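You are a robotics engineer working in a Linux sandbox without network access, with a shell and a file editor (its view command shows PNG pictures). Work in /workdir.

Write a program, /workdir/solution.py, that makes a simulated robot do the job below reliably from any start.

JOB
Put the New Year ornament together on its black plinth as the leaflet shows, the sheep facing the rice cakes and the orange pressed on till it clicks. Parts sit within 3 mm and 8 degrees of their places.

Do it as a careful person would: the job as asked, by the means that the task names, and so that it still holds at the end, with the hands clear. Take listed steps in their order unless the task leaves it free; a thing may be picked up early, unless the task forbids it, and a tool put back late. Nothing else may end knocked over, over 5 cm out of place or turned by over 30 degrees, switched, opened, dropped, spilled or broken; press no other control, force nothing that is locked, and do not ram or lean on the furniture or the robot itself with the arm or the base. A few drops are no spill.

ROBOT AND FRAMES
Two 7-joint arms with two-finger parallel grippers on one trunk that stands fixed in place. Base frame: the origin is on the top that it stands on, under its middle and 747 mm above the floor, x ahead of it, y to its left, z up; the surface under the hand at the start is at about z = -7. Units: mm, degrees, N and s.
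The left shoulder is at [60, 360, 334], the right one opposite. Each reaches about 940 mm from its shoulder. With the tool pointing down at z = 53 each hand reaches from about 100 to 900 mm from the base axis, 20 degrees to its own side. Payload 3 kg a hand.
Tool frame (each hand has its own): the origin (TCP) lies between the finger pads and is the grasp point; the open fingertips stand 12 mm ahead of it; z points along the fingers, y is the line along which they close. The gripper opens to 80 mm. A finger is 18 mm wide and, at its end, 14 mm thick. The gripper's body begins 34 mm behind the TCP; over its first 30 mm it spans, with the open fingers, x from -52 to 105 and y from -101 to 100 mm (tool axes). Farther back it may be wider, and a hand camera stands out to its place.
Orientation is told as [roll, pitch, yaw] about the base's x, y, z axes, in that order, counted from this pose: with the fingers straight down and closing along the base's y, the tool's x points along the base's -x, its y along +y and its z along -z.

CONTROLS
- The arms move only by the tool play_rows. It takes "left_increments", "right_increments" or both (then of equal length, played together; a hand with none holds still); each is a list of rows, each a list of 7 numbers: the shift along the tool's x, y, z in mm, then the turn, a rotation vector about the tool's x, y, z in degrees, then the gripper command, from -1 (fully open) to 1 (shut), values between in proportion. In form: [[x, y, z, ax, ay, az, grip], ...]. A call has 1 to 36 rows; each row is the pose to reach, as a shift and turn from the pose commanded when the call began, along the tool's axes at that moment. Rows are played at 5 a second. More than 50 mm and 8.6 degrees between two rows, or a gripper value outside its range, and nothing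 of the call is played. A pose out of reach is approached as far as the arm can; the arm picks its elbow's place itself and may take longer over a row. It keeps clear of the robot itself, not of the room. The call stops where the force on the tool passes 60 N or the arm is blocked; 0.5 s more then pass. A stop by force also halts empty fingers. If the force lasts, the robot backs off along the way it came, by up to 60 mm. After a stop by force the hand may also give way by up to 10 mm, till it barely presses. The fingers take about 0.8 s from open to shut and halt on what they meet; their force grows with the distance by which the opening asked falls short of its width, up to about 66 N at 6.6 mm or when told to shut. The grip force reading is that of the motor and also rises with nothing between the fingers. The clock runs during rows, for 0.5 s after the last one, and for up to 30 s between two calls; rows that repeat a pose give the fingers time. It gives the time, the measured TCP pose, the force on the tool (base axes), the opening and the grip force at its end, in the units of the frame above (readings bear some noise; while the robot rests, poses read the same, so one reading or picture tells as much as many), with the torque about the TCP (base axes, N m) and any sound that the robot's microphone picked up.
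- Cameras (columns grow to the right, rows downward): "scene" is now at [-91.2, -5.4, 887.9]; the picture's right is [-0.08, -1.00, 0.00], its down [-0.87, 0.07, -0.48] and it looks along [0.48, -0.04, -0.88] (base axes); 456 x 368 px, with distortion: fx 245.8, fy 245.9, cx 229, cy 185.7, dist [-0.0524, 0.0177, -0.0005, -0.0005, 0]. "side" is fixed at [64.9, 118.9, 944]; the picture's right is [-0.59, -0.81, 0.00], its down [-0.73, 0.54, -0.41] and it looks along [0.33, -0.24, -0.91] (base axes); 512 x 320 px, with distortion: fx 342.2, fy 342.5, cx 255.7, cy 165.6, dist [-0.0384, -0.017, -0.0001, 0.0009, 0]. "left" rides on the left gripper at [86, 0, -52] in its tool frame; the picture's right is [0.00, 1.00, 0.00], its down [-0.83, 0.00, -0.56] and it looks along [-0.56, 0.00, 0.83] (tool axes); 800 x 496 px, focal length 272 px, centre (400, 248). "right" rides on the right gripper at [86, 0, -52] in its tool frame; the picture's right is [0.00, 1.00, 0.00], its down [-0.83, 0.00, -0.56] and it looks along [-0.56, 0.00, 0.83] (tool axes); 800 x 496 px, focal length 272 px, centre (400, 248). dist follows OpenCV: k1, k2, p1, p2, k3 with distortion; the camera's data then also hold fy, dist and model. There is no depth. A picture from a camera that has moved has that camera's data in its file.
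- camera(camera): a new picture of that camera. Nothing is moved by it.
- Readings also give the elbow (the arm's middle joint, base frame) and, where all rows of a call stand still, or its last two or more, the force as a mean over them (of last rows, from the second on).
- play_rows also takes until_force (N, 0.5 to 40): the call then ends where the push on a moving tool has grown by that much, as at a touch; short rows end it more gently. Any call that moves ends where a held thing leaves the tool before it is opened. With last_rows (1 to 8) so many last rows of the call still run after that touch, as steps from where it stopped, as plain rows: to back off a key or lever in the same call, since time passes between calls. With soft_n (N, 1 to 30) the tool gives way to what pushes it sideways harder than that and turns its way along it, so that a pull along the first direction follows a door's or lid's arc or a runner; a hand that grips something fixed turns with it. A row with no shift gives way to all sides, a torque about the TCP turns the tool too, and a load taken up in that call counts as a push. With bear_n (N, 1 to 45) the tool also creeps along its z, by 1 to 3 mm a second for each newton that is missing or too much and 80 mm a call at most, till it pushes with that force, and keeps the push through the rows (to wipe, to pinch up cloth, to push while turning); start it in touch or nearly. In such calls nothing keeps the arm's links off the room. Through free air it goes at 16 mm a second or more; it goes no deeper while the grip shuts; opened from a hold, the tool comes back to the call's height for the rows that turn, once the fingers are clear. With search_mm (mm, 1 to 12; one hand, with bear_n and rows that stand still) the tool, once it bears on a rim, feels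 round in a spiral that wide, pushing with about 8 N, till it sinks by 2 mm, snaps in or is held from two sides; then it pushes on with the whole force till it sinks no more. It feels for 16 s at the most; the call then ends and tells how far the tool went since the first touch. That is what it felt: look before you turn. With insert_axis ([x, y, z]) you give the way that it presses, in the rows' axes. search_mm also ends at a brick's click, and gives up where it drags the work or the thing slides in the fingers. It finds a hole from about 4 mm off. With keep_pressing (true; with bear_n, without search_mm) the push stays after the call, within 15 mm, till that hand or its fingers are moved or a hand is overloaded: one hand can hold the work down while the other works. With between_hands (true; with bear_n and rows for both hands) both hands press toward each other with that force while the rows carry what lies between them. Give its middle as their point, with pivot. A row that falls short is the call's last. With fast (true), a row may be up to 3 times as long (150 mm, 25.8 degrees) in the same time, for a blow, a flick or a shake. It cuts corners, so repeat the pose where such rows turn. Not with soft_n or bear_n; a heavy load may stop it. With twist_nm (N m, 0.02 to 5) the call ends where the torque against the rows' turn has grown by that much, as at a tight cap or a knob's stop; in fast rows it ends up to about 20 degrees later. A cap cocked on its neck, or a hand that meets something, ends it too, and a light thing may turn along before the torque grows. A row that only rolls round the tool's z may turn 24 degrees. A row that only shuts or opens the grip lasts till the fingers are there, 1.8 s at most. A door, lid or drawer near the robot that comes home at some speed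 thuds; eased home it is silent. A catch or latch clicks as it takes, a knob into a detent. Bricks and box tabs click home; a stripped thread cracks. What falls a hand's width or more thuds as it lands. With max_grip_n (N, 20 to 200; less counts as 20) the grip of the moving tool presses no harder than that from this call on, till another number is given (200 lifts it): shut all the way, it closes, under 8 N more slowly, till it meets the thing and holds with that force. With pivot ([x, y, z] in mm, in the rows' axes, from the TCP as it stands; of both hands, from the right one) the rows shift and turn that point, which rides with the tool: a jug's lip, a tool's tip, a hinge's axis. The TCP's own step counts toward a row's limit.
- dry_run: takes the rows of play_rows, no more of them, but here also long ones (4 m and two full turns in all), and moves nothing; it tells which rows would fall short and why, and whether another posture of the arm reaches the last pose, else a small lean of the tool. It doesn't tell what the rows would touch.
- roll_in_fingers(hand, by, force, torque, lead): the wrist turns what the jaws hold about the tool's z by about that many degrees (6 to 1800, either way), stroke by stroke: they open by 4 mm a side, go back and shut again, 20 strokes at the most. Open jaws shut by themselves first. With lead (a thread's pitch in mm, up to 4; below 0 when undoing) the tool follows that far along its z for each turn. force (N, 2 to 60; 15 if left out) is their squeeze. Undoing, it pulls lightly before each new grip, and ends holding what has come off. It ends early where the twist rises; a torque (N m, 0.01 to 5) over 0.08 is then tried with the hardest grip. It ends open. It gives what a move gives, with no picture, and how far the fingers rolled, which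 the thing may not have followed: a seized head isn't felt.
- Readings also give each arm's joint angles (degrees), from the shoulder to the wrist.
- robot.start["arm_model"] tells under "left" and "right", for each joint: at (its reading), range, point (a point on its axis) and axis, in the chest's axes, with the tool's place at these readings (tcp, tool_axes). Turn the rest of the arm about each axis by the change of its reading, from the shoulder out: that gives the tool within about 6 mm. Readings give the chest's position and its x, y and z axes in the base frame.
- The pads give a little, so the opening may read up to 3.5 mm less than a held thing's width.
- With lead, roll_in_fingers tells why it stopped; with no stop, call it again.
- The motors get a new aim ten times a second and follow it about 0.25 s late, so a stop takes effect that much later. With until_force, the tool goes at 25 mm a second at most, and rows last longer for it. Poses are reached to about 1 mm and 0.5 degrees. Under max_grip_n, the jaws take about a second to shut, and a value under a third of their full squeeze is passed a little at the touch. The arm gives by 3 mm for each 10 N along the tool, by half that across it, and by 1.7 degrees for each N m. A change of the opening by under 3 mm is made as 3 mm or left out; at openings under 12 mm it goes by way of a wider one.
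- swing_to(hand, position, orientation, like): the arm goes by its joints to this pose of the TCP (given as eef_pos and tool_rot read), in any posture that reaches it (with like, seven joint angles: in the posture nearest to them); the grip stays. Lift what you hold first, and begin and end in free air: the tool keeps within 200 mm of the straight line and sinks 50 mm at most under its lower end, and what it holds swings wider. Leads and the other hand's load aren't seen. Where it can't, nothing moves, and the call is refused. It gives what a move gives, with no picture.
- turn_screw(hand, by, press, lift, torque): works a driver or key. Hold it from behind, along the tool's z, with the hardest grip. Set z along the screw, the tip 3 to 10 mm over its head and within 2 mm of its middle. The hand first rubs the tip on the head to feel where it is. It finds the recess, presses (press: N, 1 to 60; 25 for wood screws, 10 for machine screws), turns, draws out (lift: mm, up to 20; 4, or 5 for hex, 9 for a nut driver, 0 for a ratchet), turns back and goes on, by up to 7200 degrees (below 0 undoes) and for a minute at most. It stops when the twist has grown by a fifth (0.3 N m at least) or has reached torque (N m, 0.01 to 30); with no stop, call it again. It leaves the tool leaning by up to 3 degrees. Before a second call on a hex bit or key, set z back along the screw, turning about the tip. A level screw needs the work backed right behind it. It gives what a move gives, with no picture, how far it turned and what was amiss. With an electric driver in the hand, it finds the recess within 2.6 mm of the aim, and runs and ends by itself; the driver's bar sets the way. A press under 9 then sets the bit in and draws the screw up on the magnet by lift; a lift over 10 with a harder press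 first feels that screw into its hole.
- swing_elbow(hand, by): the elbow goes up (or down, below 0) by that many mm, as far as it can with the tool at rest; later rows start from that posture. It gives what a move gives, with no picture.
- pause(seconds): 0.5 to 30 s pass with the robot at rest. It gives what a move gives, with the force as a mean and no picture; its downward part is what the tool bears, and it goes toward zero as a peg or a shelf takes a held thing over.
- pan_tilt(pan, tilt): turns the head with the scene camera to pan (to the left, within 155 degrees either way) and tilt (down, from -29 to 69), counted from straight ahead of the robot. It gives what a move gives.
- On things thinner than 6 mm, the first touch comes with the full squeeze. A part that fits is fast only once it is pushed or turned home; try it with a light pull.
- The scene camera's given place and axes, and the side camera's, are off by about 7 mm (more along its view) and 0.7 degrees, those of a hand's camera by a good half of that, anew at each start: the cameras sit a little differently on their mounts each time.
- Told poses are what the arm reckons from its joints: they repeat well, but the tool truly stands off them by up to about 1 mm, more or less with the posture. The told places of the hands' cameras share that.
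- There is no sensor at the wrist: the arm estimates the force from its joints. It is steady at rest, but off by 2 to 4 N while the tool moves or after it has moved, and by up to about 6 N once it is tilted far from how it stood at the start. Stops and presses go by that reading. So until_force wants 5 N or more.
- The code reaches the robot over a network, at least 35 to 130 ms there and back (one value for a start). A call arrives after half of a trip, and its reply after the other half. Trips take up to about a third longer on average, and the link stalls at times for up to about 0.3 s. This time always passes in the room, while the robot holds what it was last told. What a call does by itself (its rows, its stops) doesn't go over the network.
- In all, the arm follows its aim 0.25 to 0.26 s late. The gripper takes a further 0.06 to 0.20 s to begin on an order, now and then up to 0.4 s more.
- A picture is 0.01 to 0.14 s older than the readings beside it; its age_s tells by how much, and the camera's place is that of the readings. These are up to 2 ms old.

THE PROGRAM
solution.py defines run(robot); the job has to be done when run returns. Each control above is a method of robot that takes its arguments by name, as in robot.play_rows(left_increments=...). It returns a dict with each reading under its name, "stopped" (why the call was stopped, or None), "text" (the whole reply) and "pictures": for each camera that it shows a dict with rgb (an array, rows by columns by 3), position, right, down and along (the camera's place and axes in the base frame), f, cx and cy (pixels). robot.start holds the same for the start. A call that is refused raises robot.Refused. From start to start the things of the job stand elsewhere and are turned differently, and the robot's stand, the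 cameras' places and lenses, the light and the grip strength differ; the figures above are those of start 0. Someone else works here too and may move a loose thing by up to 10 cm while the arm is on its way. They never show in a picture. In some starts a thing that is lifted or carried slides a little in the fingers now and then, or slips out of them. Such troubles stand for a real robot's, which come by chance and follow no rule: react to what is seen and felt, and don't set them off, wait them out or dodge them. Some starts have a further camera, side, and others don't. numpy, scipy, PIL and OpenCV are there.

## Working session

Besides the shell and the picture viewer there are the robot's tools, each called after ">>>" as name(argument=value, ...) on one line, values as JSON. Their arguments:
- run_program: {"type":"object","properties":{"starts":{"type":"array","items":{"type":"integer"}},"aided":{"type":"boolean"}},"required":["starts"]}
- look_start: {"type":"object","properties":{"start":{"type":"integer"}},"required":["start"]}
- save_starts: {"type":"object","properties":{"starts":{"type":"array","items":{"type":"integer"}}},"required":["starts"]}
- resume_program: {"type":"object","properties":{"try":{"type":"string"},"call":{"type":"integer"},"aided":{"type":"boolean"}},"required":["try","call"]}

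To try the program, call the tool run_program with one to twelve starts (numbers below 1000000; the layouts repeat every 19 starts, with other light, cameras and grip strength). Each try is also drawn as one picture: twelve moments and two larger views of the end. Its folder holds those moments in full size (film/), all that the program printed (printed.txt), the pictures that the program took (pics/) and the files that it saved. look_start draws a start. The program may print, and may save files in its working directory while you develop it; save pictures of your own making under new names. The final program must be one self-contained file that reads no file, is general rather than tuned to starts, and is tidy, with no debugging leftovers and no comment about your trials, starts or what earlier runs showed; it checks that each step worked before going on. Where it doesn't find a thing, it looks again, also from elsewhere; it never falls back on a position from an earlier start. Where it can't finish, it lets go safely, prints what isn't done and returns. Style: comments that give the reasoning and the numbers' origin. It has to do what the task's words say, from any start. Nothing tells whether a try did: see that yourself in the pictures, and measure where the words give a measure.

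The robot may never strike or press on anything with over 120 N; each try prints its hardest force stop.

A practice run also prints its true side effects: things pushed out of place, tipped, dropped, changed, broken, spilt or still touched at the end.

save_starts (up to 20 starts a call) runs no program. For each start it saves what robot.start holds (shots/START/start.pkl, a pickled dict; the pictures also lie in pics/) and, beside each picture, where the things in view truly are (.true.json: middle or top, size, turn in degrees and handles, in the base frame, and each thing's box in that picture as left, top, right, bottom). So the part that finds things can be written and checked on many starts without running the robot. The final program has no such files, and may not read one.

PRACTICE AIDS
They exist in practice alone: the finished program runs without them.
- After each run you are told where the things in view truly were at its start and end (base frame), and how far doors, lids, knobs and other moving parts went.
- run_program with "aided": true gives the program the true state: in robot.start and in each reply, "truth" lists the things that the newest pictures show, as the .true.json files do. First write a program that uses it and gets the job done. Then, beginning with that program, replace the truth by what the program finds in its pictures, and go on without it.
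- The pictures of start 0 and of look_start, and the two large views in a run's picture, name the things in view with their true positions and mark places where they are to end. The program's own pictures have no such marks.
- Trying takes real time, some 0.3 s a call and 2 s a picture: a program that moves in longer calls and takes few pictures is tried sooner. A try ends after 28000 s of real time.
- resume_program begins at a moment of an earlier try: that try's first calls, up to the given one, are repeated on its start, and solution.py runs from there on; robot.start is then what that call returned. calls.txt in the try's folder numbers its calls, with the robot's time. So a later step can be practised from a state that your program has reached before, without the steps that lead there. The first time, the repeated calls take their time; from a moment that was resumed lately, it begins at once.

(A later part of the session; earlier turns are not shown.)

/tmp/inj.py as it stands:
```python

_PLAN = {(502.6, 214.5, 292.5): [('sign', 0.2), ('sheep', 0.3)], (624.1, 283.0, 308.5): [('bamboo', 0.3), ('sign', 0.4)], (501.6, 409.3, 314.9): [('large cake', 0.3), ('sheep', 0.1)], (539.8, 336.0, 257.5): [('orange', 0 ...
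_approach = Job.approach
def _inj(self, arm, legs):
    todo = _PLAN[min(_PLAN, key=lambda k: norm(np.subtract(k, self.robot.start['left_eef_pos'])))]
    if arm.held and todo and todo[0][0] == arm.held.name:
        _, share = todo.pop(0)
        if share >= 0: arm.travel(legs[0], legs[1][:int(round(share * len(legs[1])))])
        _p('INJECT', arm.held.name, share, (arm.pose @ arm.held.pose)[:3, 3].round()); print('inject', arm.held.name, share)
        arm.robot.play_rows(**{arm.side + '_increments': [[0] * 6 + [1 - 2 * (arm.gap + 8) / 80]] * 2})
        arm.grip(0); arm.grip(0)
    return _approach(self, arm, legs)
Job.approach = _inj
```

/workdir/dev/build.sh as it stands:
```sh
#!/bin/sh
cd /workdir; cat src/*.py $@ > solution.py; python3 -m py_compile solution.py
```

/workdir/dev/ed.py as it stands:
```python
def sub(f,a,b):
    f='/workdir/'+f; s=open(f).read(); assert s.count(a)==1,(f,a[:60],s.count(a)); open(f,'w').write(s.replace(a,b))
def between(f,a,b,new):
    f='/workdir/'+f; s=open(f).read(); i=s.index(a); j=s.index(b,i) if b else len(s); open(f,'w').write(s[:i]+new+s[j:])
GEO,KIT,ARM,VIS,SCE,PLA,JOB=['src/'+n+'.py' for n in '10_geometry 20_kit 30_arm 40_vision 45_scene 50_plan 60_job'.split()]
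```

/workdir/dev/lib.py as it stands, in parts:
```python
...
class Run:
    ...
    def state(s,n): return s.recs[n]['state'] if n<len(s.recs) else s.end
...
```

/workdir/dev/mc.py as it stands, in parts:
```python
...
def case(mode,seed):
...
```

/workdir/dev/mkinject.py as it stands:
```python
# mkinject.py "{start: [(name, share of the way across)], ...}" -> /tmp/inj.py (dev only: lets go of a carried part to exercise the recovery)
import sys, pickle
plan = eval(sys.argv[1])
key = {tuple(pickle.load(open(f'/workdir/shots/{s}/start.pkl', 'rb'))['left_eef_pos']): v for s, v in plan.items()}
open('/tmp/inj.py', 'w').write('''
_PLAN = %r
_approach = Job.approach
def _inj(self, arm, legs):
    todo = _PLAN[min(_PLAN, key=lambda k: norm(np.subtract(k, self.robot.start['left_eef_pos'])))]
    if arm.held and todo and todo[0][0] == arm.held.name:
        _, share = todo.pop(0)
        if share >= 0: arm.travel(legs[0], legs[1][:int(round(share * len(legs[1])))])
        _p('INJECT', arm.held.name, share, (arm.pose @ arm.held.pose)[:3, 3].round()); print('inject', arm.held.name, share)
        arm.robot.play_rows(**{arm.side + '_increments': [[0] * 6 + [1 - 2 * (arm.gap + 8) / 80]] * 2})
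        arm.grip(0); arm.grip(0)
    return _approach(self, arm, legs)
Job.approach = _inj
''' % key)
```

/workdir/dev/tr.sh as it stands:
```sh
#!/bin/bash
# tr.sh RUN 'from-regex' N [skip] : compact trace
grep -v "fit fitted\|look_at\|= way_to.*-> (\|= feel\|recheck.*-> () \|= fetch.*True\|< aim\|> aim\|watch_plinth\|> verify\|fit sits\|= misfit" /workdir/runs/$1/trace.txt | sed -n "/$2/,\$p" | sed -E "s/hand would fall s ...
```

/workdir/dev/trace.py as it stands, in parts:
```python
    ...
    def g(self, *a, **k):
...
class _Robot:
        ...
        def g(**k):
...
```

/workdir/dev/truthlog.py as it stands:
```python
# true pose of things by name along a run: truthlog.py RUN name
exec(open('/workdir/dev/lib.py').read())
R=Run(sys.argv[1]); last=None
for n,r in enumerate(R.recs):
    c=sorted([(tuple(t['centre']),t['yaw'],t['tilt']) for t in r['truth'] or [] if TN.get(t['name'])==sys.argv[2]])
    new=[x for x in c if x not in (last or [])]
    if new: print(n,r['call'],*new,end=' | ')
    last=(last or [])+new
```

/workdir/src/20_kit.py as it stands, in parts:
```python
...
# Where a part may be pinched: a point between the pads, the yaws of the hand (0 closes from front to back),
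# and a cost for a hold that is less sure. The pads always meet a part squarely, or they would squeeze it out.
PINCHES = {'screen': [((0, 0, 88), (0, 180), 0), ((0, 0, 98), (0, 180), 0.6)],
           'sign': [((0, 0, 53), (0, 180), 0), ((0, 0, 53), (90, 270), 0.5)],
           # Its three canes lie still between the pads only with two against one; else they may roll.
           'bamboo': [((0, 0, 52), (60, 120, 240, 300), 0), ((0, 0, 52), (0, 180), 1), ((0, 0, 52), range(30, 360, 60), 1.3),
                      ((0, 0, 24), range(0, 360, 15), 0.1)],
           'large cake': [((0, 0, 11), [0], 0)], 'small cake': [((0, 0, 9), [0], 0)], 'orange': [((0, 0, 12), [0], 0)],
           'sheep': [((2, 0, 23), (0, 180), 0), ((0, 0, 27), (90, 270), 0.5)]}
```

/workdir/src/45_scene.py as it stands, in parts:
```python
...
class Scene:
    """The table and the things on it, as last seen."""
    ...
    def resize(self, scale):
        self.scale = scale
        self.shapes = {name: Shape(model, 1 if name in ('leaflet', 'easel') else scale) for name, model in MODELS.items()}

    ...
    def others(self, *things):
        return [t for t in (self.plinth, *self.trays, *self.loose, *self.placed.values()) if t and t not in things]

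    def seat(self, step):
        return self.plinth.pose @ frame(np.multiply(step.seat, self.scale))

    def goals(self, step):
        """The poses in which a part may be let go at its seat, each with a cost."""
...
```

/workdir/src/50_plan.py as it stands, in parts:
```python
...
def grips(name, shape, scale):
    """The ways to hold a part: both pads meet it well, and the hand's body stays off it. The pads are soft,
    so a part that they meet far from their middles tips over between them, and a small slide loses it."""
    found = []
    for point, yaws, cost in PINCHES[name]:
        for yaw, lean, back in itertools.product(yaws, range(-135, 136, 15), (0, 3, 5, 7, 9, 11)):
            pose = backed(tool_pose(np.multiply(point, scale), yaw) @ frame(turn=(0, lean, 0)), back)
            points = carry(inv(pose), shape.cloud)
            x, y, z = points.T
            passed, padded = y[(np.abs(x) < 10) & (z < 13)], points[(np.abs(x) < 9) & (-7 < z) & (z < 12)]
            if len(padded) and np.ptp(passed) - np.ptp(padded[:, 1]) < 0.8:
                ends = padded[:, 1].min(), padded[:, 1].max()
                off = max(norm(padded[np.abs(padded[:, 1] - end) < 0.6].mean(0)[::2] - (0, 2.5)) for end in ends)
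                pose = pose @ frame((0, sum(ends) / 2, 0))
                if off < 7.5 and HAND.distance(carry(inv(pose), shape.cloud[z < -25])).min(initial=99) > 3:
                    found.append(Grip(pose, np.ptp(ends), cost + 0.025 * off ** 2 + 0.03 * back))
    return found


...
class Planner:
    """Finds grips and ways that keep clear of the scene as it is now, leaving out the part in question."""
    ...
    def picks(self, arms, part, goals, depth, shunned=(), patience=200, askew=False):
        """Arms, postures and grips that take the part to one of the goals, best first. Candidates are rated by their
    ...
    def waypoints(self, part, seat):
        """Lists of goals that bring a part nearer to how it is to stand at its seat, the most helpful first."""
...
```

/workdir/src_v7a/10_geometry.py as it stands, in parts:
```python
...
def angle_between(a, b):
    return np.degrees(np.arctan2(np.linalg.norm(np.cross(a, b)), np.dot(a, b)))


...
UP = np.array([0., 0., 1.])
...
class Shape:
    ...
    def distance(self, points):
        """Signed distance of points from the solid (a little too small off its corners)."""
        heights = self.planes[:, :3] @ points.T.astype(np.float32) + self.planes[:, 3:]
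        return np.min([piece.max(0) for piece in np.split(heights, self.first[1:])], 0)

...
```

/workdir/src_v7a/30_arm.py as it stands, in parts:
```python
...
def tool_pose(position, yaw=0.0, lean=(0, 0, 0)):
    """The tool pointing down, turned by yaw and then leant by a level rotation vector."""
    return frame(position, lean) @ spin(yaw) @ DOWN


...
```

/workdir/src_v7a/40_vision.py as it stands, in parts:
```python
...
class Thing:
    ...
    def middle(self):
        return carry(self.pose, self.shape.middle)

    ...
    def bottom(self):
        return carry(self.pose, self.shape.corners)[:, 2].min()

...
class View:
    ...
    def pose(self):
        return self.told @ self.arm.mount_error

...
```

```bash
cd /workdir && export OMP_NUM_THREADS=1 OPENBLAS_NUM_THREADS=1 && cat > dev/boxed.py <<'EOF'
# boxed.py mode seeds : cases in which no grip at all gets at the part (and no neighbour is to blame)
import sys; A=sys.argv[1:]; sys.argv=sys.argv[:1]
exec(open('/workdir/dev/mc.py').read())
C=collections.Counter()
for seed in eval(A[1]):
    S,sc,(step,)=case(A[0],seed); p=[t for t in sc.loose if t.name==step.name][0]; key=(p.name,round(angle_between(p.pose[:3,2],UP)/45)*45)
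    def free_(): 
        pl=Planner(sc,p)
        return any(pl.picks(arms,p,sc.goals(step),step.depth)) or any(any(pl.picks(arms,p,g,18,patience=100,askew=True)) for g in list(pl.waypoints(p,sc.seat(step)))[::-1])
    r='ok'
    if not free_():
        sc.loose=[p]; r='neighbour' if free_() else 'STUCK'
    C[(*key,r)]+=1
    if r=='STUCK': print(seed,'L%d'%S,key,p.middle.round(),{o.name:round(float(p.distance(o))) for o in sc.others(p)+[sc.leaflet] if p.distance(o)<90},flush=True)
print(sorted(C.items()))
EOF
(timeout 570 python3 dev/boxed.py part 'range(200)' > /tmp/mc_part.txt 2>&1 &); timeout 570 python3 dev/boxed.py drop 'range(120)' > /tmp/mc_drop.txt 2>&1; sleep 5; cat /tmp/mc_part.txt; echo; cat /tmp/mc_drop.txt
```

```text
2 L16 ('bamboo', 90) [ 135. -222.    7.] {'screen tray': 36}
9 L9 ('sheep', 90) [ 329. -302.   14.] {'screen tray': 0}
14 L2 ('sheep', 90) [ 278. -233.    4.] {'plinth': 56, 'screen tray': 20, 'screen': 63}
28 L13 ('sheep', 90) [ 173. -191.   13.] {'plinth': 2, 'screen tray': 66, 'screen': 60, 'bamboo': 14}
38 L3 ('small cake', 0) [ 316. -144.    3.] {'plinth': 15, 'screen tray': 14, 'screen': 22, 'bamboo': 73, 'large cake': 75, 'leaflet': 80}
41 L13 ('sheep', 180) [ 208. -193.   10.] {'plinth': 3, 'screen tray': 63, 'screen': 21, 'bamboo': 25, 'large cake': 79}
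44 L14 ('bamboo', 90) [404. -56.  12.] {'plinth': 11, 'screen tray': 44, 'screen': 62, 'leaflet': 42}
49 L0 ('large cake', 90) [282. -19.  20.] {'plinth': 2, 'sign tray': 49, 'screen': 8, 'bamboo': 27}
50 L15 ('sheep', 90) [237. -76.   9.] {'plinth': 36, 'screen tray': 58, 'large cake': 76, 'sign': 57}
62 L9 ('orange', 90) [312.  30.  11.] {'plinth': 1, 'sign tray': 77, 'bamboo': 75, 'large cake': 63, 'small cake': 74}
74 L2 ('sheep', 90) [ 272. -179.   14.] {'plinth': 13, 'screen tray': 88, 'screen': 20, 'bamboo': 77, 'large cake': 64, 'small cake': 81, 'orange': 86}
75 L13 ('bamboo', 90) [177.  -8.   9.] {'plinth': 13, 'sign tray': 36}
76 L12 ('sheep', 90) [ 195. -239.    5.] {'plinth': 79, 'screen tray': 1}
77 L0 ('sheep', 90) [ 404. -175.    4.] {'plinth': 4, 'screen tray': 45, 'bamboo': 83, 'large cake': 52, 'small cake': 59, 'orange': 68, 'sign': 75, 'leaflet': 75}
81 L0 ('small cake', 180) [ 362. -193.    2.] {'plinth': 15, 'screen tray': 34, 'large cake': 55}
84 L13 ('sheep', 90) [ 157. -223.   13.] {'plinth': 27, 'screen tray': 71, 'screen': 85, 'bamboo': 58}
93 L18 ('sheep', 90) [ 439. -358.   17.] {'screen tray': 0, 'leaflet': 76}
94 L0 ('bamboo', 90) [374.  -1.   9.] {'plinth': 15, 'sign tray': 55, 'screen': 22, 'bamboo': 86, 'leaflet': 66}
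97 L2 ('orange', 0) [293. -33.  25.] {'plinth': 0, 'bamboo': 78, 'large cake': 14, 'small cake': 32}
100 L15 ('sheep', 90) [347. -51.   9.] {'plinth': 3, 'screen tray': 80, 'bamboo': 78, 'large cake': 67, 'small cake': 80, 'orange': 81}
101 L4 ('sheep', 90) [ 279. -107.    8.] {'plinth': 33, 'screen': 40, 'bamboo': 74, 'large cake': 84}
108 L0 ('sheep', 180) [ 412. -187.   10.] {'plinth': 23, 'screen tray': 37, 'large cake': 60, 'small cake': 77, 'orange': 81, 'sign': 84, 'leaflet': 71}
[(('bamboo', 0, 'ok'), 8), (('bamboo', 90, 'STUCK'), 4), (('bamboo', 90, 'ok'), 14), (('large cake', 0, 'ok'), 6), (('large cake', 90, 'STUCK'), 1), (('large cake', 90, 'neighbour'), 1), (('large cake', 90, 'ok'), 6), (('large cake', 180, 'ok'), 3), (('orange', 0, 'STUCK'), 1), (('orange', 45, 'ok'), 3), (('orange', 90, 'STUCK'), 1), (('orange', 90, 'ok'), 5), (('orange', 135, 'ok'), 3), (('orange', 180, 'neighbour'), 1), (('orange', 180, 'ok'), 6), (('sheep', 0, 'ok'), 7), (('sheep', 90, 'STUCK'), 11), (('sheep', 90, 'ok'), 17), (('sheep', 180, 'STUCK'), 2), (('sheep', 180, 'ok'), 5), (('small cake', 0, 'STUCK'), 1), (('small cake', 0, 'ok'), 4), (('small cake', 90, 'ok'), 5), (('small cake', 180, 'STUCK'), 1), (('small cake', 180, 'ok'), 4)]
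```

```bash
cd /workdir && export OMP_NUM_THREADS=1 OPENBLAS_NUM_THREADS=1 && cat /tmp/mc_part.txt; cat > /tmp/b.py <<'EOF'
exec(open('/workdir/dev/lib.py').read())
import os
seen={}
for d in sorted(glob.glob('/workdir/runs/01[2-9]_*')+glob.glob('/workdir/runs/02[0124]_*')):
    try: R=Run(os.path.basename(d)); n=[k for k,r in enumerate(R.recs) if r['state']['loose']][0]
    except Exception: continue
    s=int(d.split('start')[1]); first=[(nm,round(angle_between(P[:3,2],UP))) for nm,P in R.state(n)['loose'] if P[2,2]<.95]
    later={(nm,round(angle_between(P[:3,2],UP)/45)*45) for r in R.recs for nm,P in r['state']['loose'] if P[2,2]<.9 and nm not in [f[0] for f in first]}
    seen[s]=(first,later)
print(len(seen)); print('; '.join(f'{s}(L{s%19}) {v[0] or ""} {v[1] or ""}' for s,v in sorted(seen.items()) if v[0] or v[1]))
EOF
python3 /tmp/b.py; for r in 016_start22 021_start40 013_start7; do grep -B4 -m1 "slipped" runs/$r/trace.txt | sed -E "s/ +/ /g" | cut -c1-200; done
```

```text
64
1(L1) [('bamboo', 89), ('orange', 47)] ; 2(L2) [('bamboo', 90)] ; 17(L17) [('sheep', 93)] ; 21(L2) [('bamboo', 90)] ; 22(L3)  {('bamboo', 90)}; 36(L17) [('sheep', 91)] ; 40(L2) [('bamboo', 90)] ; 55(L17) [('sheep', 92)] ; 59(L2) [('bamboo', 87)] 
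 161 122 = fetch bamboo[ 299.9 -310.5 -0.2 -0.4 -0.5 164.8] [29] -> True 
 161 122 > put_down left [ 208.6 -120.7 13. 29.8 0. 0. 0. ] [29]
 163 122 play l 4 [ 0.7 -0.5 -142.5 0. 0. -0. 1. ] {} | pos [298.2, -309.3, 221.7] F [-0.4, -2.4, -0.5] gap 0.0 27.5 | the held thing left the tool; the commanded p 
 164 122 play l 2 [ 0. -0. -0. 0. 0. 0. 0.3] {} | pos [298.2, -309.5, 221.7] F [-0.4, -2.3, -0.4] gap 28.1 0.0 | 
 164 122 ! bring the bamboo slipped out of the fingers
 391 137 = feel [ 295.3 -248.8 24.4 51.9 -0.2 0. 0. ] -> 0.75 
 392 137 play l 2 [ 0. 0. 0. -0. 0. 0. 1.] {} | pos [294.6, -248.6, 24.3] F [-1.3, -1.0, 1.7] gap 20.9 61.1 | 
 393 137 play l 4 [ 0.1 -0.1 -30. -0. 0. 0. 1. ] {} | pos [294.5, -248.9, 53.2] F [-0.7, 0.2, -1.3] gap 0.0 46.5 | the held thing left the tool; the commanded p 
 394 137 play l 2 [ 0. 0. 0. -0. 0. 0. 0.2] {} | pos [294.8, -248.9, 53.0] F [-0.8, -0.3, -0.9] gap 31.0 0.1 | 
 394 137 ! take the sheep slipped out of the fingers
 90 38 = fetch screen[ 417.3 -390.6 -0.9 -0.1 0.3 -102.2] ((0, [270.9 -67.9 13.7 -7.3 0. 0. 0. ])) -> True 
 90 38 > insert right screen
 94 38 play r 15 [ -75.4 131.7 -0.3 0. -0.1 -118.1 1. ] {} | pos [311.8, -157.7, 219.5] F [1.2, 1.2, -0.2] gap 0.0 14.9 | the held thing left the tool; the commanded p 
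 95 38 play r 2 [ 0. 0. -0. 0. 0. -0. 0.6] {} | pos [311.7, -157.8, 219.5] F [0.8, 0.8, 0.0] gap 15.9 0.1 | 
 95 38 ! bring the screen slipped out of the fingers
```

```bash
cd /workdir && export OMP_NUM_THREADS=1 OPENBLAS_NUM_THREADS=1 && cat > /tmp/e.py <<'EOF'
exec(open('/workdir/dev/ed.py').read())
sub(KIT,'''# and a cost for a hold that is less sure. The pads always meet a part squarely, or they would squeeze it out.
''','''# a cost for a hold that is less sure, and maybe a turn of the hand to close from top to bottom. The pads always
# meet a part squarely, or they would squeeze it out.
''')
sub(KIT,'''           'sheep': [((2, 0, 23), (0, 180), 0), ((0, 0, 27), (90, 270), 0.5)]}''',
'''           'sheep': [((2, 0, 23), (0, 180), 0), ((0, 0, 27), (90, 270), 0.5),
                     *[((4.5, 0, 16), (0, 180), 1, (turn, 0, 0)) for turn in (-90, 90)]]}''')
sub(PLA,"for point, yaws, cost in PINCHES[name]:","for point, yaws, cost, *turn in PINCHES[name]:")
sub(PLA,"tool_pose(np.multiply(point, scale), yaw) @","tool_pose(np.multiply(point, scale), yaw, *turn) @")
EOF
python3 /tmp/e.py; cat > /tmp/b.py <<'EOF'
exec(open('/workdir/dev/lib.py').read())
sc=Scene()
for s in .93,1:
    sc.resize(s); G=[g for g in grips('sheep',sc.shapes['sheep'],s) if abs(g.pose[2,1])>.9]
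    print(s,len(G),sorted({(round(np.degrees(np.arctan2(g.pose[0,2],abs(g.pose[1,2])))),round(g.width)) for g in G}))
EOF
python3 /tmp/b.py; timeout 500 python3 dev/boxed.py drop '[9,14,28,41,50,74,76,77,84,93,100,101,108]'
```

```text
0.93 164 [(-90, 30), (-75, 30), (-60, 30), (-45, 30), (-30, 30), (-15, 30), (0, 30), (90, 37)]
1 184 [(-90, 32), (-75, 32), (-60, 32), (-45, 32), (-30, 32), (-15, 32), (0, 32)]
14 L2 ('sheep', 90) [ 278. -233.    4.] {'plinth': 56, 'screen tray': 20, 'screen': 63}
28 L13 ('sheep', 90) [ 173. -191.   13.] {'plinth': 2, 'screen tray': 66, 'screen': 60, 'bamboo': 14}
41 L13 ('sheep', 180) [ 208. -193.   10.] {'plinth': 3, 'screen tray': 63, 'screen': 21, 'bamboo': 25, 'large cake': 79}
76 L12 ('sheep', 90) [ 195. -239.    5.] {'plinth': 79, 'screen tray': 1}
77 L0 ('sheep', 90) [ 404. -175.    4.] {'plinth': 4, 'screen tray': 45, 'bamboo': 83, 'large cake': 52, 'small cake': 59, 'orange': 68, 'sign': 75, 'leaflet': 75}
84 L13 ('sheep', 90) [ 157. -223.   13.] {'plinth': 27, 'screen tray': 71, 'screen': 85, 'bamboo': 58}
100 L15 ('sheep', 90) [347. -51.   9.] {'plinth': 3, 'screen tray': 80, 'bamboo': 78, 'large cake': 67, 'small cake': 80, 'orange': 81}
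101 L4 ('sheep', 90) [ 279. -107.    8.] {'plinth': 33, 'screen': 40, 'bamboo': 74, 'large cake': 84}
108 L0 ('sheep', 180) [ 412. -187.   10.] {'plinth': 23, 'screen tray': 37, 'large cake': 60, 'small cake': 77, 'orange': 81, 'sign': 84, 'leaflet': 71}
[(('sheep', 90, 'STUCK'), 7), (('sheep', 90, 'ok'), 4), (('sheep', 180, 'STUCK'), 2)]
```

```bash
cd /workdir && export OMP_NUM_THREADS=1 OPENBLAS_NUM_THREADS=1 && python3 dev/mkinject.py "{0:[('sign',0.2),('sheep',0.1)],5:[('screen',-1),('sign',0.1),('sheep',-1)],10:[('large cake',0.8),('sign',0.7)],1:[('small cake',0.1),('sign',-1),('sheep',0.0)],9:[('bamboo',-1),('orange',-1),('sign',0.15)],12:[('bamboo',0.1),('sheep',0.15)],13:[('orange',0.0),('sign',0.0)],18:[('screen',-1),('large cake',0.1),('sheep',0.05)]}" && dev/build.sh dev/trace.py /tmp/inj.py
```

```text
(no output)
```

>>> run_program(starts=[0,5,10,1,9,12,13,18], aided=true)

```text
start 0: the program ran to its end; ended at 983 s after 742 calls; force stops 0; side effects: none; picture: runs/035_start0/film.png
truly, at the start (base frame, mm): ornament plinth middle [352.0, -97.0, 42.0], turned 7.0 degrees; large rice cake middle [294.0, 104.0, 9.0], turned -81.0 degrees; small rice cake middle [355.0, -311.0, 8.0], turned -81.0 degrees; gold screen middle [472.0, -355.0, 53.0], turned -81.0 degrees; bamboo decoration middle [381.0, 53.0, 31.0], turned 26.0 degrees; bamboo decoration middle [520.0, -327.0, 31.0], turned -40.0 degrees; greeting sign middle [383.0, 118.0, 29.0], turned -81.0 degrees; clay sheep middle [446.0, -216.0, 12.0], turned -15.0 degrees; wooden orange middle [253.0, 240.0, 4.0], turned 164.0 degrees; ornament leaflet middle [593.0, -62.0, 126.0], turned -82.0 degrees; rice cake board middle [330.0, 148.0, 4.0], turned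 -81.0 degrees; blue t-shirt middle [415.0, 420.0, 4.0], its own corners (two of the hem, then the upper outer ends) [[530.0, 462.0, 4.0], [540.0, 396.0, 1.0], [455.0, 353.0, 2.0], [435.0, 497.0, 4.0]], the middle of its top edge [537.0, 441.0, 0.0], 27% lying open; gold screen board middle [409.0, -346.0, 4.0], turned -81.0 degrees; yuzu soap middle [611.0, 456.0, 12.0], turned -81.0 degrees
truly, at the end (base frame, mm): ornament plinth middle [352.0, -97.0, 42.0], turned 7.0 degrees; large rice cake middle [354.0, -109.0, 53.0], turned -30.0 degrees; small rice cake middle [353.0, -109.0, 72.0], turned -117.0 degrees; gold screen middle [346.0, -47.0, 66.0], turned 7.0 degrees; bamboo decoration middle [271.0, -83.0, 50.0], turned 7.0 degrees; bamboo decoration middle [427.0, -63.0, 50.0], turned 6.0 degrees; greeting sign middle [404.0, 15.0, -4.0], turned -146.0 degrees; clay sheep middle [446.0, -216.0, 12.0], turned -15.0 degrees; wooden orange middle [354.0, -108.0, 93.0], turned 167.0 degrees
inject sign 0.2
sign: the sign slipped out of the fingers
Not done: the sign could not be put in its place; the sign is not in its place; the sheep is not in its place

start 5: the program ran to its end; ended at 894 s after 645 calls; force stops 0; side effects: none; picture: runs/035_start5/film.png
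truly, at the start (base frame, mm): ornament plinth middle [290.0, -69.0, 50.0], turned -36.0 degrees; large rice cake middle [231.0, 174.0, 16.0], turned -75.0 degrees; small rice cake middle [341.0, -281.0, 14.0], turned -73.0 degrees; gold screen middle [467.0, -310.0, 61.0], turned -73.0 degrees; bamboo decoration middle [259.0, 98.0, 38.0], turned -4.0 degrees; bamboo decoration middle [419.0, -360.0, 44.0], turned 95.0 degrees; greeting sign middle [321.0, 198.0, 36.0], turned -75.0 degrees; clay sheep middle [412.0, -305.0, 24.0], turned 22.0 degrees; wooden orange middle [370.0, 302.0, 11.0], turned 77.0 degrees; yuzu soap middle [516.0, 538.0, 12.0], turned -75.0 degrees; ornament leaflet middle [545.0, 35.0, 131.0], turned -75.0 degrees; blue t-shirt middle [325.0, 483.0, 10.0], its own corners (two of the hem, then the upper outer ends) [[435.0, 537.0, 10.0], [452.0, 472.0, 7.0], [372.0, 420.0, 8.0], [337.0, 561.0, 10.0]], the middle of its top edge [445.0, 516.0, 6.0], 27% lying open; gold screen board middle [401.0, -309.0, 11.0], turned -73.0 degrees; rice cake board middle [264.0, 223.0, 11.0], turned -75.0 degrees
truly, at the end (base frame, mm): ornament plinth middle [290.0, -69.0, 50.0], turned -36.0 degrees; large rice cake middle [284.0, -79.0, 61.0], turned -76.0 degrees; small rice cake middle [283.0, -78.0, 82.0], turned -162.0 degrees; gold screen middle [322.0, -27.0, 75.0], turned -36.0 degrees; bamboo decoration middle [371.0, -97.0, 58.0], turned -38.0 degrees; bamboo decoration middle [240.0, 0.0, 58.0], turned -35.0 degrees; greeting sign middle [206.0, -55.0, 50.0], turned 144.0 degrees; clay sheep middle [327.0, -144.0, 38.0], turned -36.0 degrees; wooden orange middle [283.0, -78.0, 103.0], turned 113.0 degrees
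inject screen -1
screen: the screen has slid in the fingers
inject sign 0.1
sign: the sign slipped out of the fingers
inject sheep -1
sheep: the sheep slipped out of the fingers
The ornament is together.

start 10: the program ran to its end; ended at 1389 s after 917 calls; force stops 0; side effects: none; picture: runs/035_start10/film.png
truly, at the start (base frame, mm): ornament plinth middle [225.0, -92.0, 43.0], turned -77.0 degrees; large rice cake middle [249.0, 115.0, 9.0], turned -66.0 degrees; small rice cake middle [299.0, -319.0, 7.0], turned -53.0 degrees; gold screen middle [430.0, -302.0, 55.0], turned -53.0 degrees; bamboo decoration middle [178.0, 89.0, 32.0], turned -77.0 degrees; bamboo decoration middle [442.0, -402.0, 32.0], turned -80.0 degrees; greeting sign middle [336.0, 154.0, 29.0], turned -66.0 degrees; clay sheep middle [369.0, -347.0, 17.0], turned 68.0 degrees; wooden orange middle [187.0, 197.0, 9.0], turned -166.0 degrees; ornament leaflet middle [542.0, -27.0, 124.0], turned -78.0 degrees; gold screen board middle [366.0, -325.0, 3.0], turned -53.0 degrees
truly, at the end (base frame, mm): ornament plinth middle [225.0, -92.0, 43.0], turned -77.0 degrees; large rice cake middle [214.0, -95.0, 55.0], turned 76.0 degrees; small rice cake middle [213.0, -96.0, 76.0], turned 48.0 degrees; gold screen middle [277.0, -81.0, 69.0], turned -77.0 degrees; bamboo decoration middle [269.0, -168.0, 52.0], turned -77.0 degrees; bamboo decoration middle [233.0, -6.0, 52.0], turned -77.0 degrees; greeting sign middle [330.0, 51.0, -6.0], turned 92.0 degrees; clay sheep middle [369.0, -347.0, 17.0], turned 68.0 degrees; wooden orange middle [213.0, -95.0, 98.0], turned 43.0 degrees
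inject large cake 0.8
large cake: the large cake slipped out of the fingers
inject sign 0.7
sign: the sign slipped out of the fingers
sign: the sign is not where it was
Not done: the sign could not be put in its place; the sign is not in its place; the sheep is not in its place

start 1: the program ran to its end; ended at 845 s after 644 calls; force stops 0; side effects: none; picture: runs/035_start1/film.png
truly, at the start (base frame, mm): ornament plinth middle [216.0, 79.0, 49.0], turned 108.0 degrees; large rice cake middle [253.0, 262.0, 15.0], turned -80.0 degrees; small rice cake middle [308.0, -136.0, 13.0], turned -84.0 degrees; gold screen middle [428.0, -187.0, 60.0], turned -84.0 degrees; bamboo decoration middle [292.0, 417.0, 37.0], turned 134.0 degrees; bamboo decoration middle [536.0, -224.0, 13.0], turned -90.0 degrees; greeting sign middle [345.0, 278.0, 35.0], turned -80.0 degrees; clay sheep middle [374.0, -139.0, 23.0], turned 100.0 degrees; wooden orange middle [305.0, 134.0, 11.0], turned 82.0 degrees; ornament leaflet middle [553.0, 99.0, 130.0], turned -82.0 degrees; rice cake board middle [289.0, 309.0, 9.0], turned -80.0 degrees; blue t-shirt middle [368.0, 582.0, 9.0], its own corners (two of the hem, then the upper outer ends) [[482.0, 627.0, 9.0], [494.0, 561.0, 6.0], [409.0, 516.0, 7.0], [386.0, 659.0, 9.0]], the middle of its top edge [490.0, 606.0, 5.0], 27% lying open; gold screen board middle [362.0, -174.0, 9.0], turned -84.0 degrees; yuzu soap middle [563.0, 622.0, 9.0], turned -80.0 degrees
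truly, at the end (base frame, mm): ornament plinth middle [126.0, 42.0, 49.0], turned 108.0 degrees; large rice cake middle [253.0, 262.0, 15.0], turned -80.0 degrees; small rice cake middle [308.0, -136.0, 13.0], turned -84.0 degrees; gold screen middle [428.0, -188.0, 60.0], turned 96.0 degrees; bamboo decoration middle [292.0, 417.0, 37.0], turned 134.0 degrees; bamboo decoration middle [536.0, -224.0, 13.0], turned -90.0 degrees; greeting sign middle [345.0, 278.0, 35.0], turned -80.0 degrees; clay sheep middle [374.0, -139.0, 23.0], turned 100.0 degrees; wooden orange middle [305.0, 134.0, 11.0], turned 82.0 degrees
screen: there is no place to set the screen down
screen: there is no place to set the screen down
screen: the screen would not go in from this grip
screen: the screen slid in the fingers as it was lifted
screen: the screen slid in the fingers as it was lifted
screen: the screen slid in the fingers as it was lifted
Not done: the screen could not be put in its place; the screen is not in its place; the bamboo is not in its place; the bamboo is not in its place; the large cake is not in its place; the small cake is not in its place; the orange is not in its place; the sign is not in its place; the sheep is not in its place; the orange was not heard to click

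start 9: the program ran to its end; ended at 1052 s after 755 calls; force stops 0; side effects: none; picture: runs/035_start9/film.png
truly, at the start (base frame, mm): ornament plinth middle [251.0, -52.0, 47.0], turned 103.0 degrees; large rice cake middle [281.0, 172.0, 13.0], turned -90.0 degrees; small rice cake middle [264.0, -238.0, 12.0], turned -95.0 degrees; gold screen middle [370.0, -312.0, 59.0], turned -95.0 degrees; bamboo decoration middle [345.0, 248.0, 42.0], turned -8.0 degrees; bamboo decoration middle [236.0, -386.0, 36.0], turned -136.0 degrees; greeting sign middle [374.0, 172.0, 34.0], turned -90.0 degrees; clay sheep middle [333.0, -251.0, 22.0], turned -133.0 degrees; wooden orange middle [402.0, 251.0, 14.0], turned 45.0 degrees; ornament leaflet middle [544.0, -40.0, 129.0], turned -90.0 degrees; yuzu soap middle [652.0, 470.0, 9.0], turned -90.0 degrees; blue t-shirt middle [453.0, 466.0, 7.0], its own corners (two of the hem, then the upper outer ends) [[573.0, 489.0, 8.0], [572.0, 422.0, 5.0], [481.0, 393.0, 6.0], [485.0, 538.0, 8.0]], the middle of its top edge [577.0, 467.0, 4.0], 27% lying open; rice cake board middle [325.0, 211.0, 8.0], turned -90.0 degrees; gold screen board middle [309.0, -286.0, 8.0], turned -95.0 degrees
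truly, at the end (base frame, mm): ornament plinth middle [250.0, -52.0, 47.0], turned 103.0 degrees; large rice cake middle [262.0, -49.0, 59.0], turned 22.0 degrees; small rice cake middle [262.0, -49.0, 79.0], turned 54.0 degrees; gold screen middle [199.0, -65.0, 72.0], turned 103.0 degrees; bamboo decoration middle [244.0, -137.0, 55.0], turned 105.0 degrees; bamboo decoration middle [207.0, 21.0, 55.0], turned 103.0 degrees; greeting sign middle [435.0, 176.0, 10.0], turned -87.0 degrees; clay sheep middle [333.0, -251.0, 22.0], turned -133.0 degrees; wooden orange middle [262.0, -49.0, 101.0], turned 43.0 degrees
inject bamboo -1
bamboo: the bamboo slipped out of the fingers
inject orange -1
orange: the orange slipped out of the fingers
inject sign 0.15
sign: the sign slipped out of the fingers
sign: the fingers did not get round the sign
sign: the sign is not where it was
sign: the sign has been moved
sign: the fingers did not get round the sign
Not done: the sign could not be put in its place; the sign is not in its place; the sheep is not in its place

start 12: the program ran to its end; ended at 969 s after 570 calls; force stops 0; side effects: none; picture: runs/035_start12/film.png
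truly, at the start (base frame, mm): ornament plinth middle [260.0, -5.0, 44.0], turned -127.0 degrees; large rice cake middle [229.0, 200.0, 11.0], turned -97.0 degrees; small rice cake middle [270.0, -232.0, 9.0], turned -100.0 degrees; gold screen middle [369.0, -313.0, 56.0], turned -100.0 degrees; bamboo decoration middle [162.0, 259.0, 33.0], turned -146.0 degrees; bamboo decoration middle [329.0, -332.0, 39.0], turned -26.0 degrees; greeting sign middle [321.0, 189.0, 31.0], turned -97.0 degrees; clay sheep middle [201.0, -202.0, 13.0], turned -44.0 degrees; wooden orange middle [356.0, 328.0, 6.0], turned 24.0 degrees; yuzu soap middle [578.0, 521.0, 6.0], turned -85.0 degrees; blue t-shirt middle [380.0, 499.0, 5.0], its own corners (two of the hem, then the upper outer ends) [[497.0, 533.0, 5.0], [503.0, 467.0, 2.0], [415.0, 429.0, 3.0], [405.0, 574.0, 5.0]], the middle of its top edge [504.0, 511.0, 1.0], 27% lying open; ornament leaflet middle [518.0, 4.0, 127.0], turned -85.0 degrees; rice cake board middle [277.0, 234.0, 6.0], turned -97.0 degrees
truly, at the end (base frame, mm): ornament plinth middle [260.0, -6.0, 44.0], turned -127.0 degrees; large rice cake middle [251.0, 1.0, 56.0], turned -146.0 degrees; small rice cake middle [251.0, 1.0, 76.0], turned -75.0 degrees; gold screen middle [302.0, -37.0, 69.0], turned -127.0 degrees; bamboo decoration middle [329.0, 43.0, 52.0], turned -127.0 degrees; bamboo decoration middle [232.0, -85.0, 52.0], turned -128.0 degrees; greeting sign middle [275.0, 78.0, 44.0], turned -127.0 degrees; clay sheep middle [186.0, -40.0, 33.0], turned -127.0 degrees; wooden orange middle [251.0, 2.0, 97.0], turned 100.0 degrees
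inject bamboo 0.1
bamboo: the bamboo slipped out of the fingers
inject sheep 0.15
sheep: the sheep slipped out of the fingers
The ornament is together.

start 13: the program ran to its end; ended at 729 s after 470 calls; force stops 0; side effects: none; picture: runs/035_start13/film.png
truly, at the start (base frame, mm): ornament plinth middle [299.0, -70.0, 44.0], turned -145.0 degrees; large rice cake middle [293.0, 112.0, 10.0], turned -89.0 degrees; small rice cake middle [294.0, -326.0, 8.0], turned -95.0 degrees; gold screen middle [402.0, -399.0, 56.0], turned -95.0 degrees; bamboo decoration middle [331.0, 275.0, 33.0], turned 3.0 degrees; bamboo decoration middle [398.0, -225.0, 33.0], turned 62.0 degrees; greeting sign middle [388.0, 114.0, 30.0], turned -89.0 degrees; clay sheep middle [268.0, -406.0, 18.0], turned -171.0 degrees; wooden orange middle [397.0, 190.0, 10.0], turned -105.0 degrees; ornament leaflet middle [565.0, -67.0, 125.0], turned -88.0 degrees; blue t-shirt middle [459.0, 430.0, 4.0], its own corners (two of the hem, then the upper outer ends) [[579.0, 455.0, 4.0], [580.0, 389.0, 1.0], [489.0, 357.0, 2.0], [490.0, 503.0, 4.0]], the middle of its top edge [584.0, 433.0, 0.0], 27% lying open; rice cake board middle [337.0, 153.0, 5.0], turned -89.0 degrees; yuzu soap middle [658.0, 437.0, 4.0], turned -89.0 degrees
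truly, at the end (base frame, mm): ornament plinth middle [301.0, -72.0, 44.0], turned -145.0 degrees; large rice cake middle [294.0, -62.0, 56.0], turned -162.0 degrees; small rice cake middle [294.0, -62.0, 76.0], turned -95.0 degrees; gold screen middle [332.0, -115.0, 69.0], turned -145.0 degrees; bamboo decoration middle [249.0, -141.0, 52.0], turned -146.0 degrees; bamboo decoration middle [383.0, -45.0, 52.0], turned -143.0 degrees; greeting sign middle [340.0, 5.0, 44.0], turned -145.0 degrees; clay sheep middle [218.0, -83.0, 32.0], turned -145.0 degrees; wooden orange middle [294.0, -62.0, 98.0], turned -176.0 degrees
inject orange 0.0
orange: the orange slipped out of the fingers
inject sign 0.0
sign: the sign slipped out of the fingers
The ornament is together.

start 18: the program ran to its end; ended at 1364 s after 1037 calls; force stops 0; side effects: none; picture: runs/035_start18/film.png
truly, at the start (base frame, mm): ornament plinth middle [294.0, -125.0, 50.0], turned 103.0 degrees; large rice cake middle [265.0, 87.0, 17.0], turned -89.0 degrees; small rice cake middle [368.0, -344.0, 15.0], turned -85.0 degrees; gold screen middle [484.0, -396.0, 61.0], turned -85.0 degrees; bamboo decoration middle [194.0, 181.0, 39.0], turned 112.0 degrees; bamboo decoration middle [367.0, -399.0, 44.0], turned 140.0 degrees; greeting sign middle [357.0, 88.0, 36.0], turned -89.0 degrees; clay sheep middle [439.0, -443.0, 25.0], turned 31.0 degrees; wooden orange middle [301.0, 172.0, 17.0], turned 170.0 degrees; ornament leaflet middle [577.0, -71.0, 132.0], turned -77.0 degrees; yuzu soap middle [569.0, 450.0, 29.0], turned 109.0 degrees; gold screen board middle [420.0, -382.0, 11.0], turned -85.0 degrees; blue t-shirt middle [375.0, 403.0, 11.0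], its own corners (two of the hem, then the upper outer ends) [[487.0, 452.0, 11.0], [502.0, 387.0, 8.0], [420.0, 338.0, 9.0], [391.0, 480.0, 11.0]], the middle of its top edge [497.0, 431.0, 7.0], 27% lying open
truly, at the end (base frame, mm): ornament plinth middle [294.0, -125.0, 50.0], turned 103.0 degrees; large rice cake middle [305.0, -122.0, 61.0], turned 148.0 degrees; small rice cake middle [305.0, -122.0, 81.0], turned -43.0 degrees; gold screen middle [243.0, -136.0, 75.0], turned 103.0 degrees; bamboo decoration middle [287.0, -208.0, 58.0], turned 106.0 degrees; bamboo decoration middle [251.0, -52.0, 58.0], turned 102.0 degrees; greeting sign middle [348.0, -190.0, 50.0], turned 102.0 degrees; clay sheep middle [316.0, -46.0, 38.0], turned 102.0 degrees; wooden orange middle [305.0, -122.0, 102.0], turned -78.0 degrees
inject screen -1
screen: the screen has slid in the fingers
inject large cake 0.1
large cake: the large cake slipped out of the fingers
large cake: the large cake is not where it was
inject sheep 0.05
small cake: the sheep slipped out of the fingers
Inspection: the screen does not sit in its place
screen: the screen slid in the fingers as it was lifted
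Inspection: the screen does not sit in its place
The ornament is together.
```

```bash
cd /workdir; W=170 dev/tr.sh 035_start1 "> do screen" 400 | grep -v "play\|settle\|! " | head -24; echo; W=150 dev/tr.sh 035_start18 "> inspect" 400 | grep -v "play\|! " | head -16; python3 dev/truthlog.py 035_start18 screen | cut -c1-1200; python3 dev/truthlog.py 035_start1 plinth | cut -c1-300
```

```text
 75 87 > do screen
 75 88 = fetch screen[ 428.1 -185.1 4.9 0.3 0 -83.5] ((0, [ 74.8 25.7 17.5 -72.2 0 0 0 ])) -> False 
 75 88 = fetch screen[ 428.1 -185.1 4.9 0.3 0 -83.5] () -> False 
 75 88 = fetch screen[ 428.1 -185.1 4.9 0.3 0 -83.5] () -> False 
 79 88 > take screen[ 428.1 -185.1 4.9 0.3 0 -83.5] Pick(right [ 25 -30 0 137 0 73 109.] grip[ 0 0 87 0 0 0 0.] w6.1)
 90 89 = watch_held right view19 -> 0.60 [-0.56 -0.7 86.88 -0.21 -0.01 0.96 0 ]
 90 89 > put_down right [ 74.8 25.7 17.5 -72.2 0 0 0 ] ((0, [ 428.2 -186.5 4.9 -11.4 -121.4 132.3 0 ]))
 95 90 = watch_held right view20 -> 0.62 [-0.41 -0.19 86.94 -0.04 -0.03 0.56 0 ]
 96 90 = bring right ((0, [ 428.2 -186.5 4.9 -11.4 -121.4 132.3 0 ])) -> [ 428.2 -186.5 4.9 -11.4 -121.4 132.3 0 ] 
 97 90 = watch_held right view21 -> 0.66 [-0.62 -0.29 86.97 -0.02 -0.02 1.09 0 ]
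 98 91 > lower right [ 427.7 -186.7 5.1 -14.1 -118.1 135.2 0 ] 17.80
 100 91 < lower -> True 
 103 92 = fetch screen[ 427.8 -187.2 4.9 0.2 -0.2 96.4] ((0, [ 74.8 25.7 17.5 -72.2 0 0 0 ])) -> False 
 103 92 = fetch screen[ 427.8 -187.2 4.9 0.2 -0.2 96.4] () -> False 
 103 92 = fetch screen[ 427.8 -187.2 4.9 0.2 -0.2 96.4] () -> False 
 107 92 > take screen[ 427.8 -187.2 4.9 0.2 -0.2 96.4] Pick(right [ 25 -30 0 137 0 73 -71.] grip[ 0 0 87 0 0 0 0.] w6.1)
 118 93 = watch_held right view26 -> 0.65 [ 0.17 -0.48 87.17 -0.1 0.15 0.43 0 ]
 118 93 > put_down right [ 74.8 25.7 17.5 -72.2 0 0 0 ] ((0, [ 427.7 -186.7 5.1 165.9 -118.1 135.2 0 ]))
 123 93 = watch_held right view27 -> 0.69 [-0.15 -0.64 86.61 -0.17 0.03 0.37 0 ]
 124 93 = bring right ((0, [ 427.7 -186.7 5.1 165.9 -118.1 135.2 0 ])) -> [ 427.7 -186.7 5.1 165.9 -118.1 135.2 0 ] 
 125 94 = watch_held right view28 -> 0.72 [-0.24 -0.37 86.72 -0.16 0.03 0.65 0 ]
 126 95 > lower right [ 428.1 -187.1 5.4 175.7 -129.1 124.6 0 ] 17.80
 130 95 < lower -> True 
 133 95 = fetch screen[ 428.4 -186.9 5.2 0.3 0.3 -83.6] ((0, [ 74.8 25.7 17.5 -72.2 0 0 0 ])) -> False 

 817 402 > inspect
 842 407 fit verify screen 15 0.31 [-5 -2.3 5.9 -1.4 4.2 0.2]
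 842 407 > do screen
 842 407 > look_round
 862 408 > take screen[ 245.7 -140.5 24.9 -4.8 1.7 102.7] Pick(left [ 70 -30 0 137 0 73 -187.] grip[ 0 0 85 0 0 0 0.] w5.9)
 865 408 settle screen (view201) 0.51 [ 0.2 1.97 0 1.43 0.01 -0.04]
 867 409 settle screen (view201, view202) 0.49 [-1.02 2.03 -0.02 1.48 0.03 -0.07]
 873 410 = watch_held left view203 -> 0.49 [ -1.55 0.17 107.39 0.65 0.24 -0.13 0 ]
 874 410 > lower left [ 244 -142 24.9 101.6 171.9 36.9 0 ] 1.47
 878 410 < lower -> True 
 881 410 > look_round
 895 411 > take screen[ 243.7 -141.6 24.9 -3.7 3.1 102.4] Pick(left [ 70 -30 0 137 0 73 -8.] grip[ 0 0 85 180 0 0 0.] w5.9)
 898 411 settle screen (view209) 0.67 [-0.96 -0.3 0.02 0.14 0 -0.19]
 900 411 settle screen (view209, view210) 0.54 [ 0.08 -0.27 0 0.14 0.03 -0.09]
 906 413 = watch_held left view211 -> 0.39 [ -0.39 0.19 84.77 179.98 -0.01 -0.17 0 ]
 906 413 > insert left screen
0 11 ((484.0, -396.0, 61.0), -85.0, 0) | 20 92 ((484.0, -396.0, 91.0), -84.0, 1) | 21 100 ((242.0, -147.0, 134.0), 103.0, 10) | 22 105 ((250.0, -127.0, 162.0), 103.0, 6) | 23 109 ((260.0, -287.0, 253.0), 103.0, 6) | 24 112 ((210.0, -227.0, 252.0), 103.0, 6) | 25 115 ((243.0, -147.0, 164.0), 103.0, 10) | 26 117 ((243.0, -147.0, 109.0), 102.0, 11) | 27 119 ((243.0, -146.0, 94.0), 103.0, 10) | 28 125 ((243.0, -146.0, 93.0), 103.0, 9) | 29 131 ((243.0, -144.0, 92.0), 103.0, 8) | 30 137 ((244.0, -143.0, 92.0), 103.0, 8) | 31 142 ((242.0, -143.0, 92.0), 103.0, 8) | 32 148 ((244.0, -142.0, 92.0), 103.0, 8) | 33 154 ((242.0, -140.0, 92.0), 103.0, 8) | 35 165 ((245.0, -141.0, 170.0), 103.0, 6) | 36 167 ((245.0, -140.0, 113.0), 103.0, 6) | 37 169 ((245.0, -141.0, 94.0), 102.0, 6) | 38 174 ((245.0, -140.0, 90.0), 103.0, 5) | 39 180 ((245.0, -137.0, 90.0), 102.0, 5) | 40 186 ((246.0, -140.0, 89.0), 102.0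, 4) | 41 192 ((246.0, -135.0, 89.0), 103.0, 4) | 42 196 ((244.0, -140.0, 83.0), 103.0, 5) | 43 201 ((244.0, -139.0, 80.0), 102.0, 8) | 168 719 ((243.0, -139.0, 80.0), 103.0, 8) | 203 873 ((242.0, -139.0, 110.0), 103.0, 8) | 204 881 ((243.0, -138.0, 80.0), 102.0, 8) | 211 906 ((243.0, -137.0, 1
0 11 ((216.0, 79.0, 49.0), 108.0, 0) | 4 25 ((199.0, 72.0, 49.0), 108.0, 0) | 5 29 ((126.0, 42.0, 49.0), 108.0, 0) | 
```

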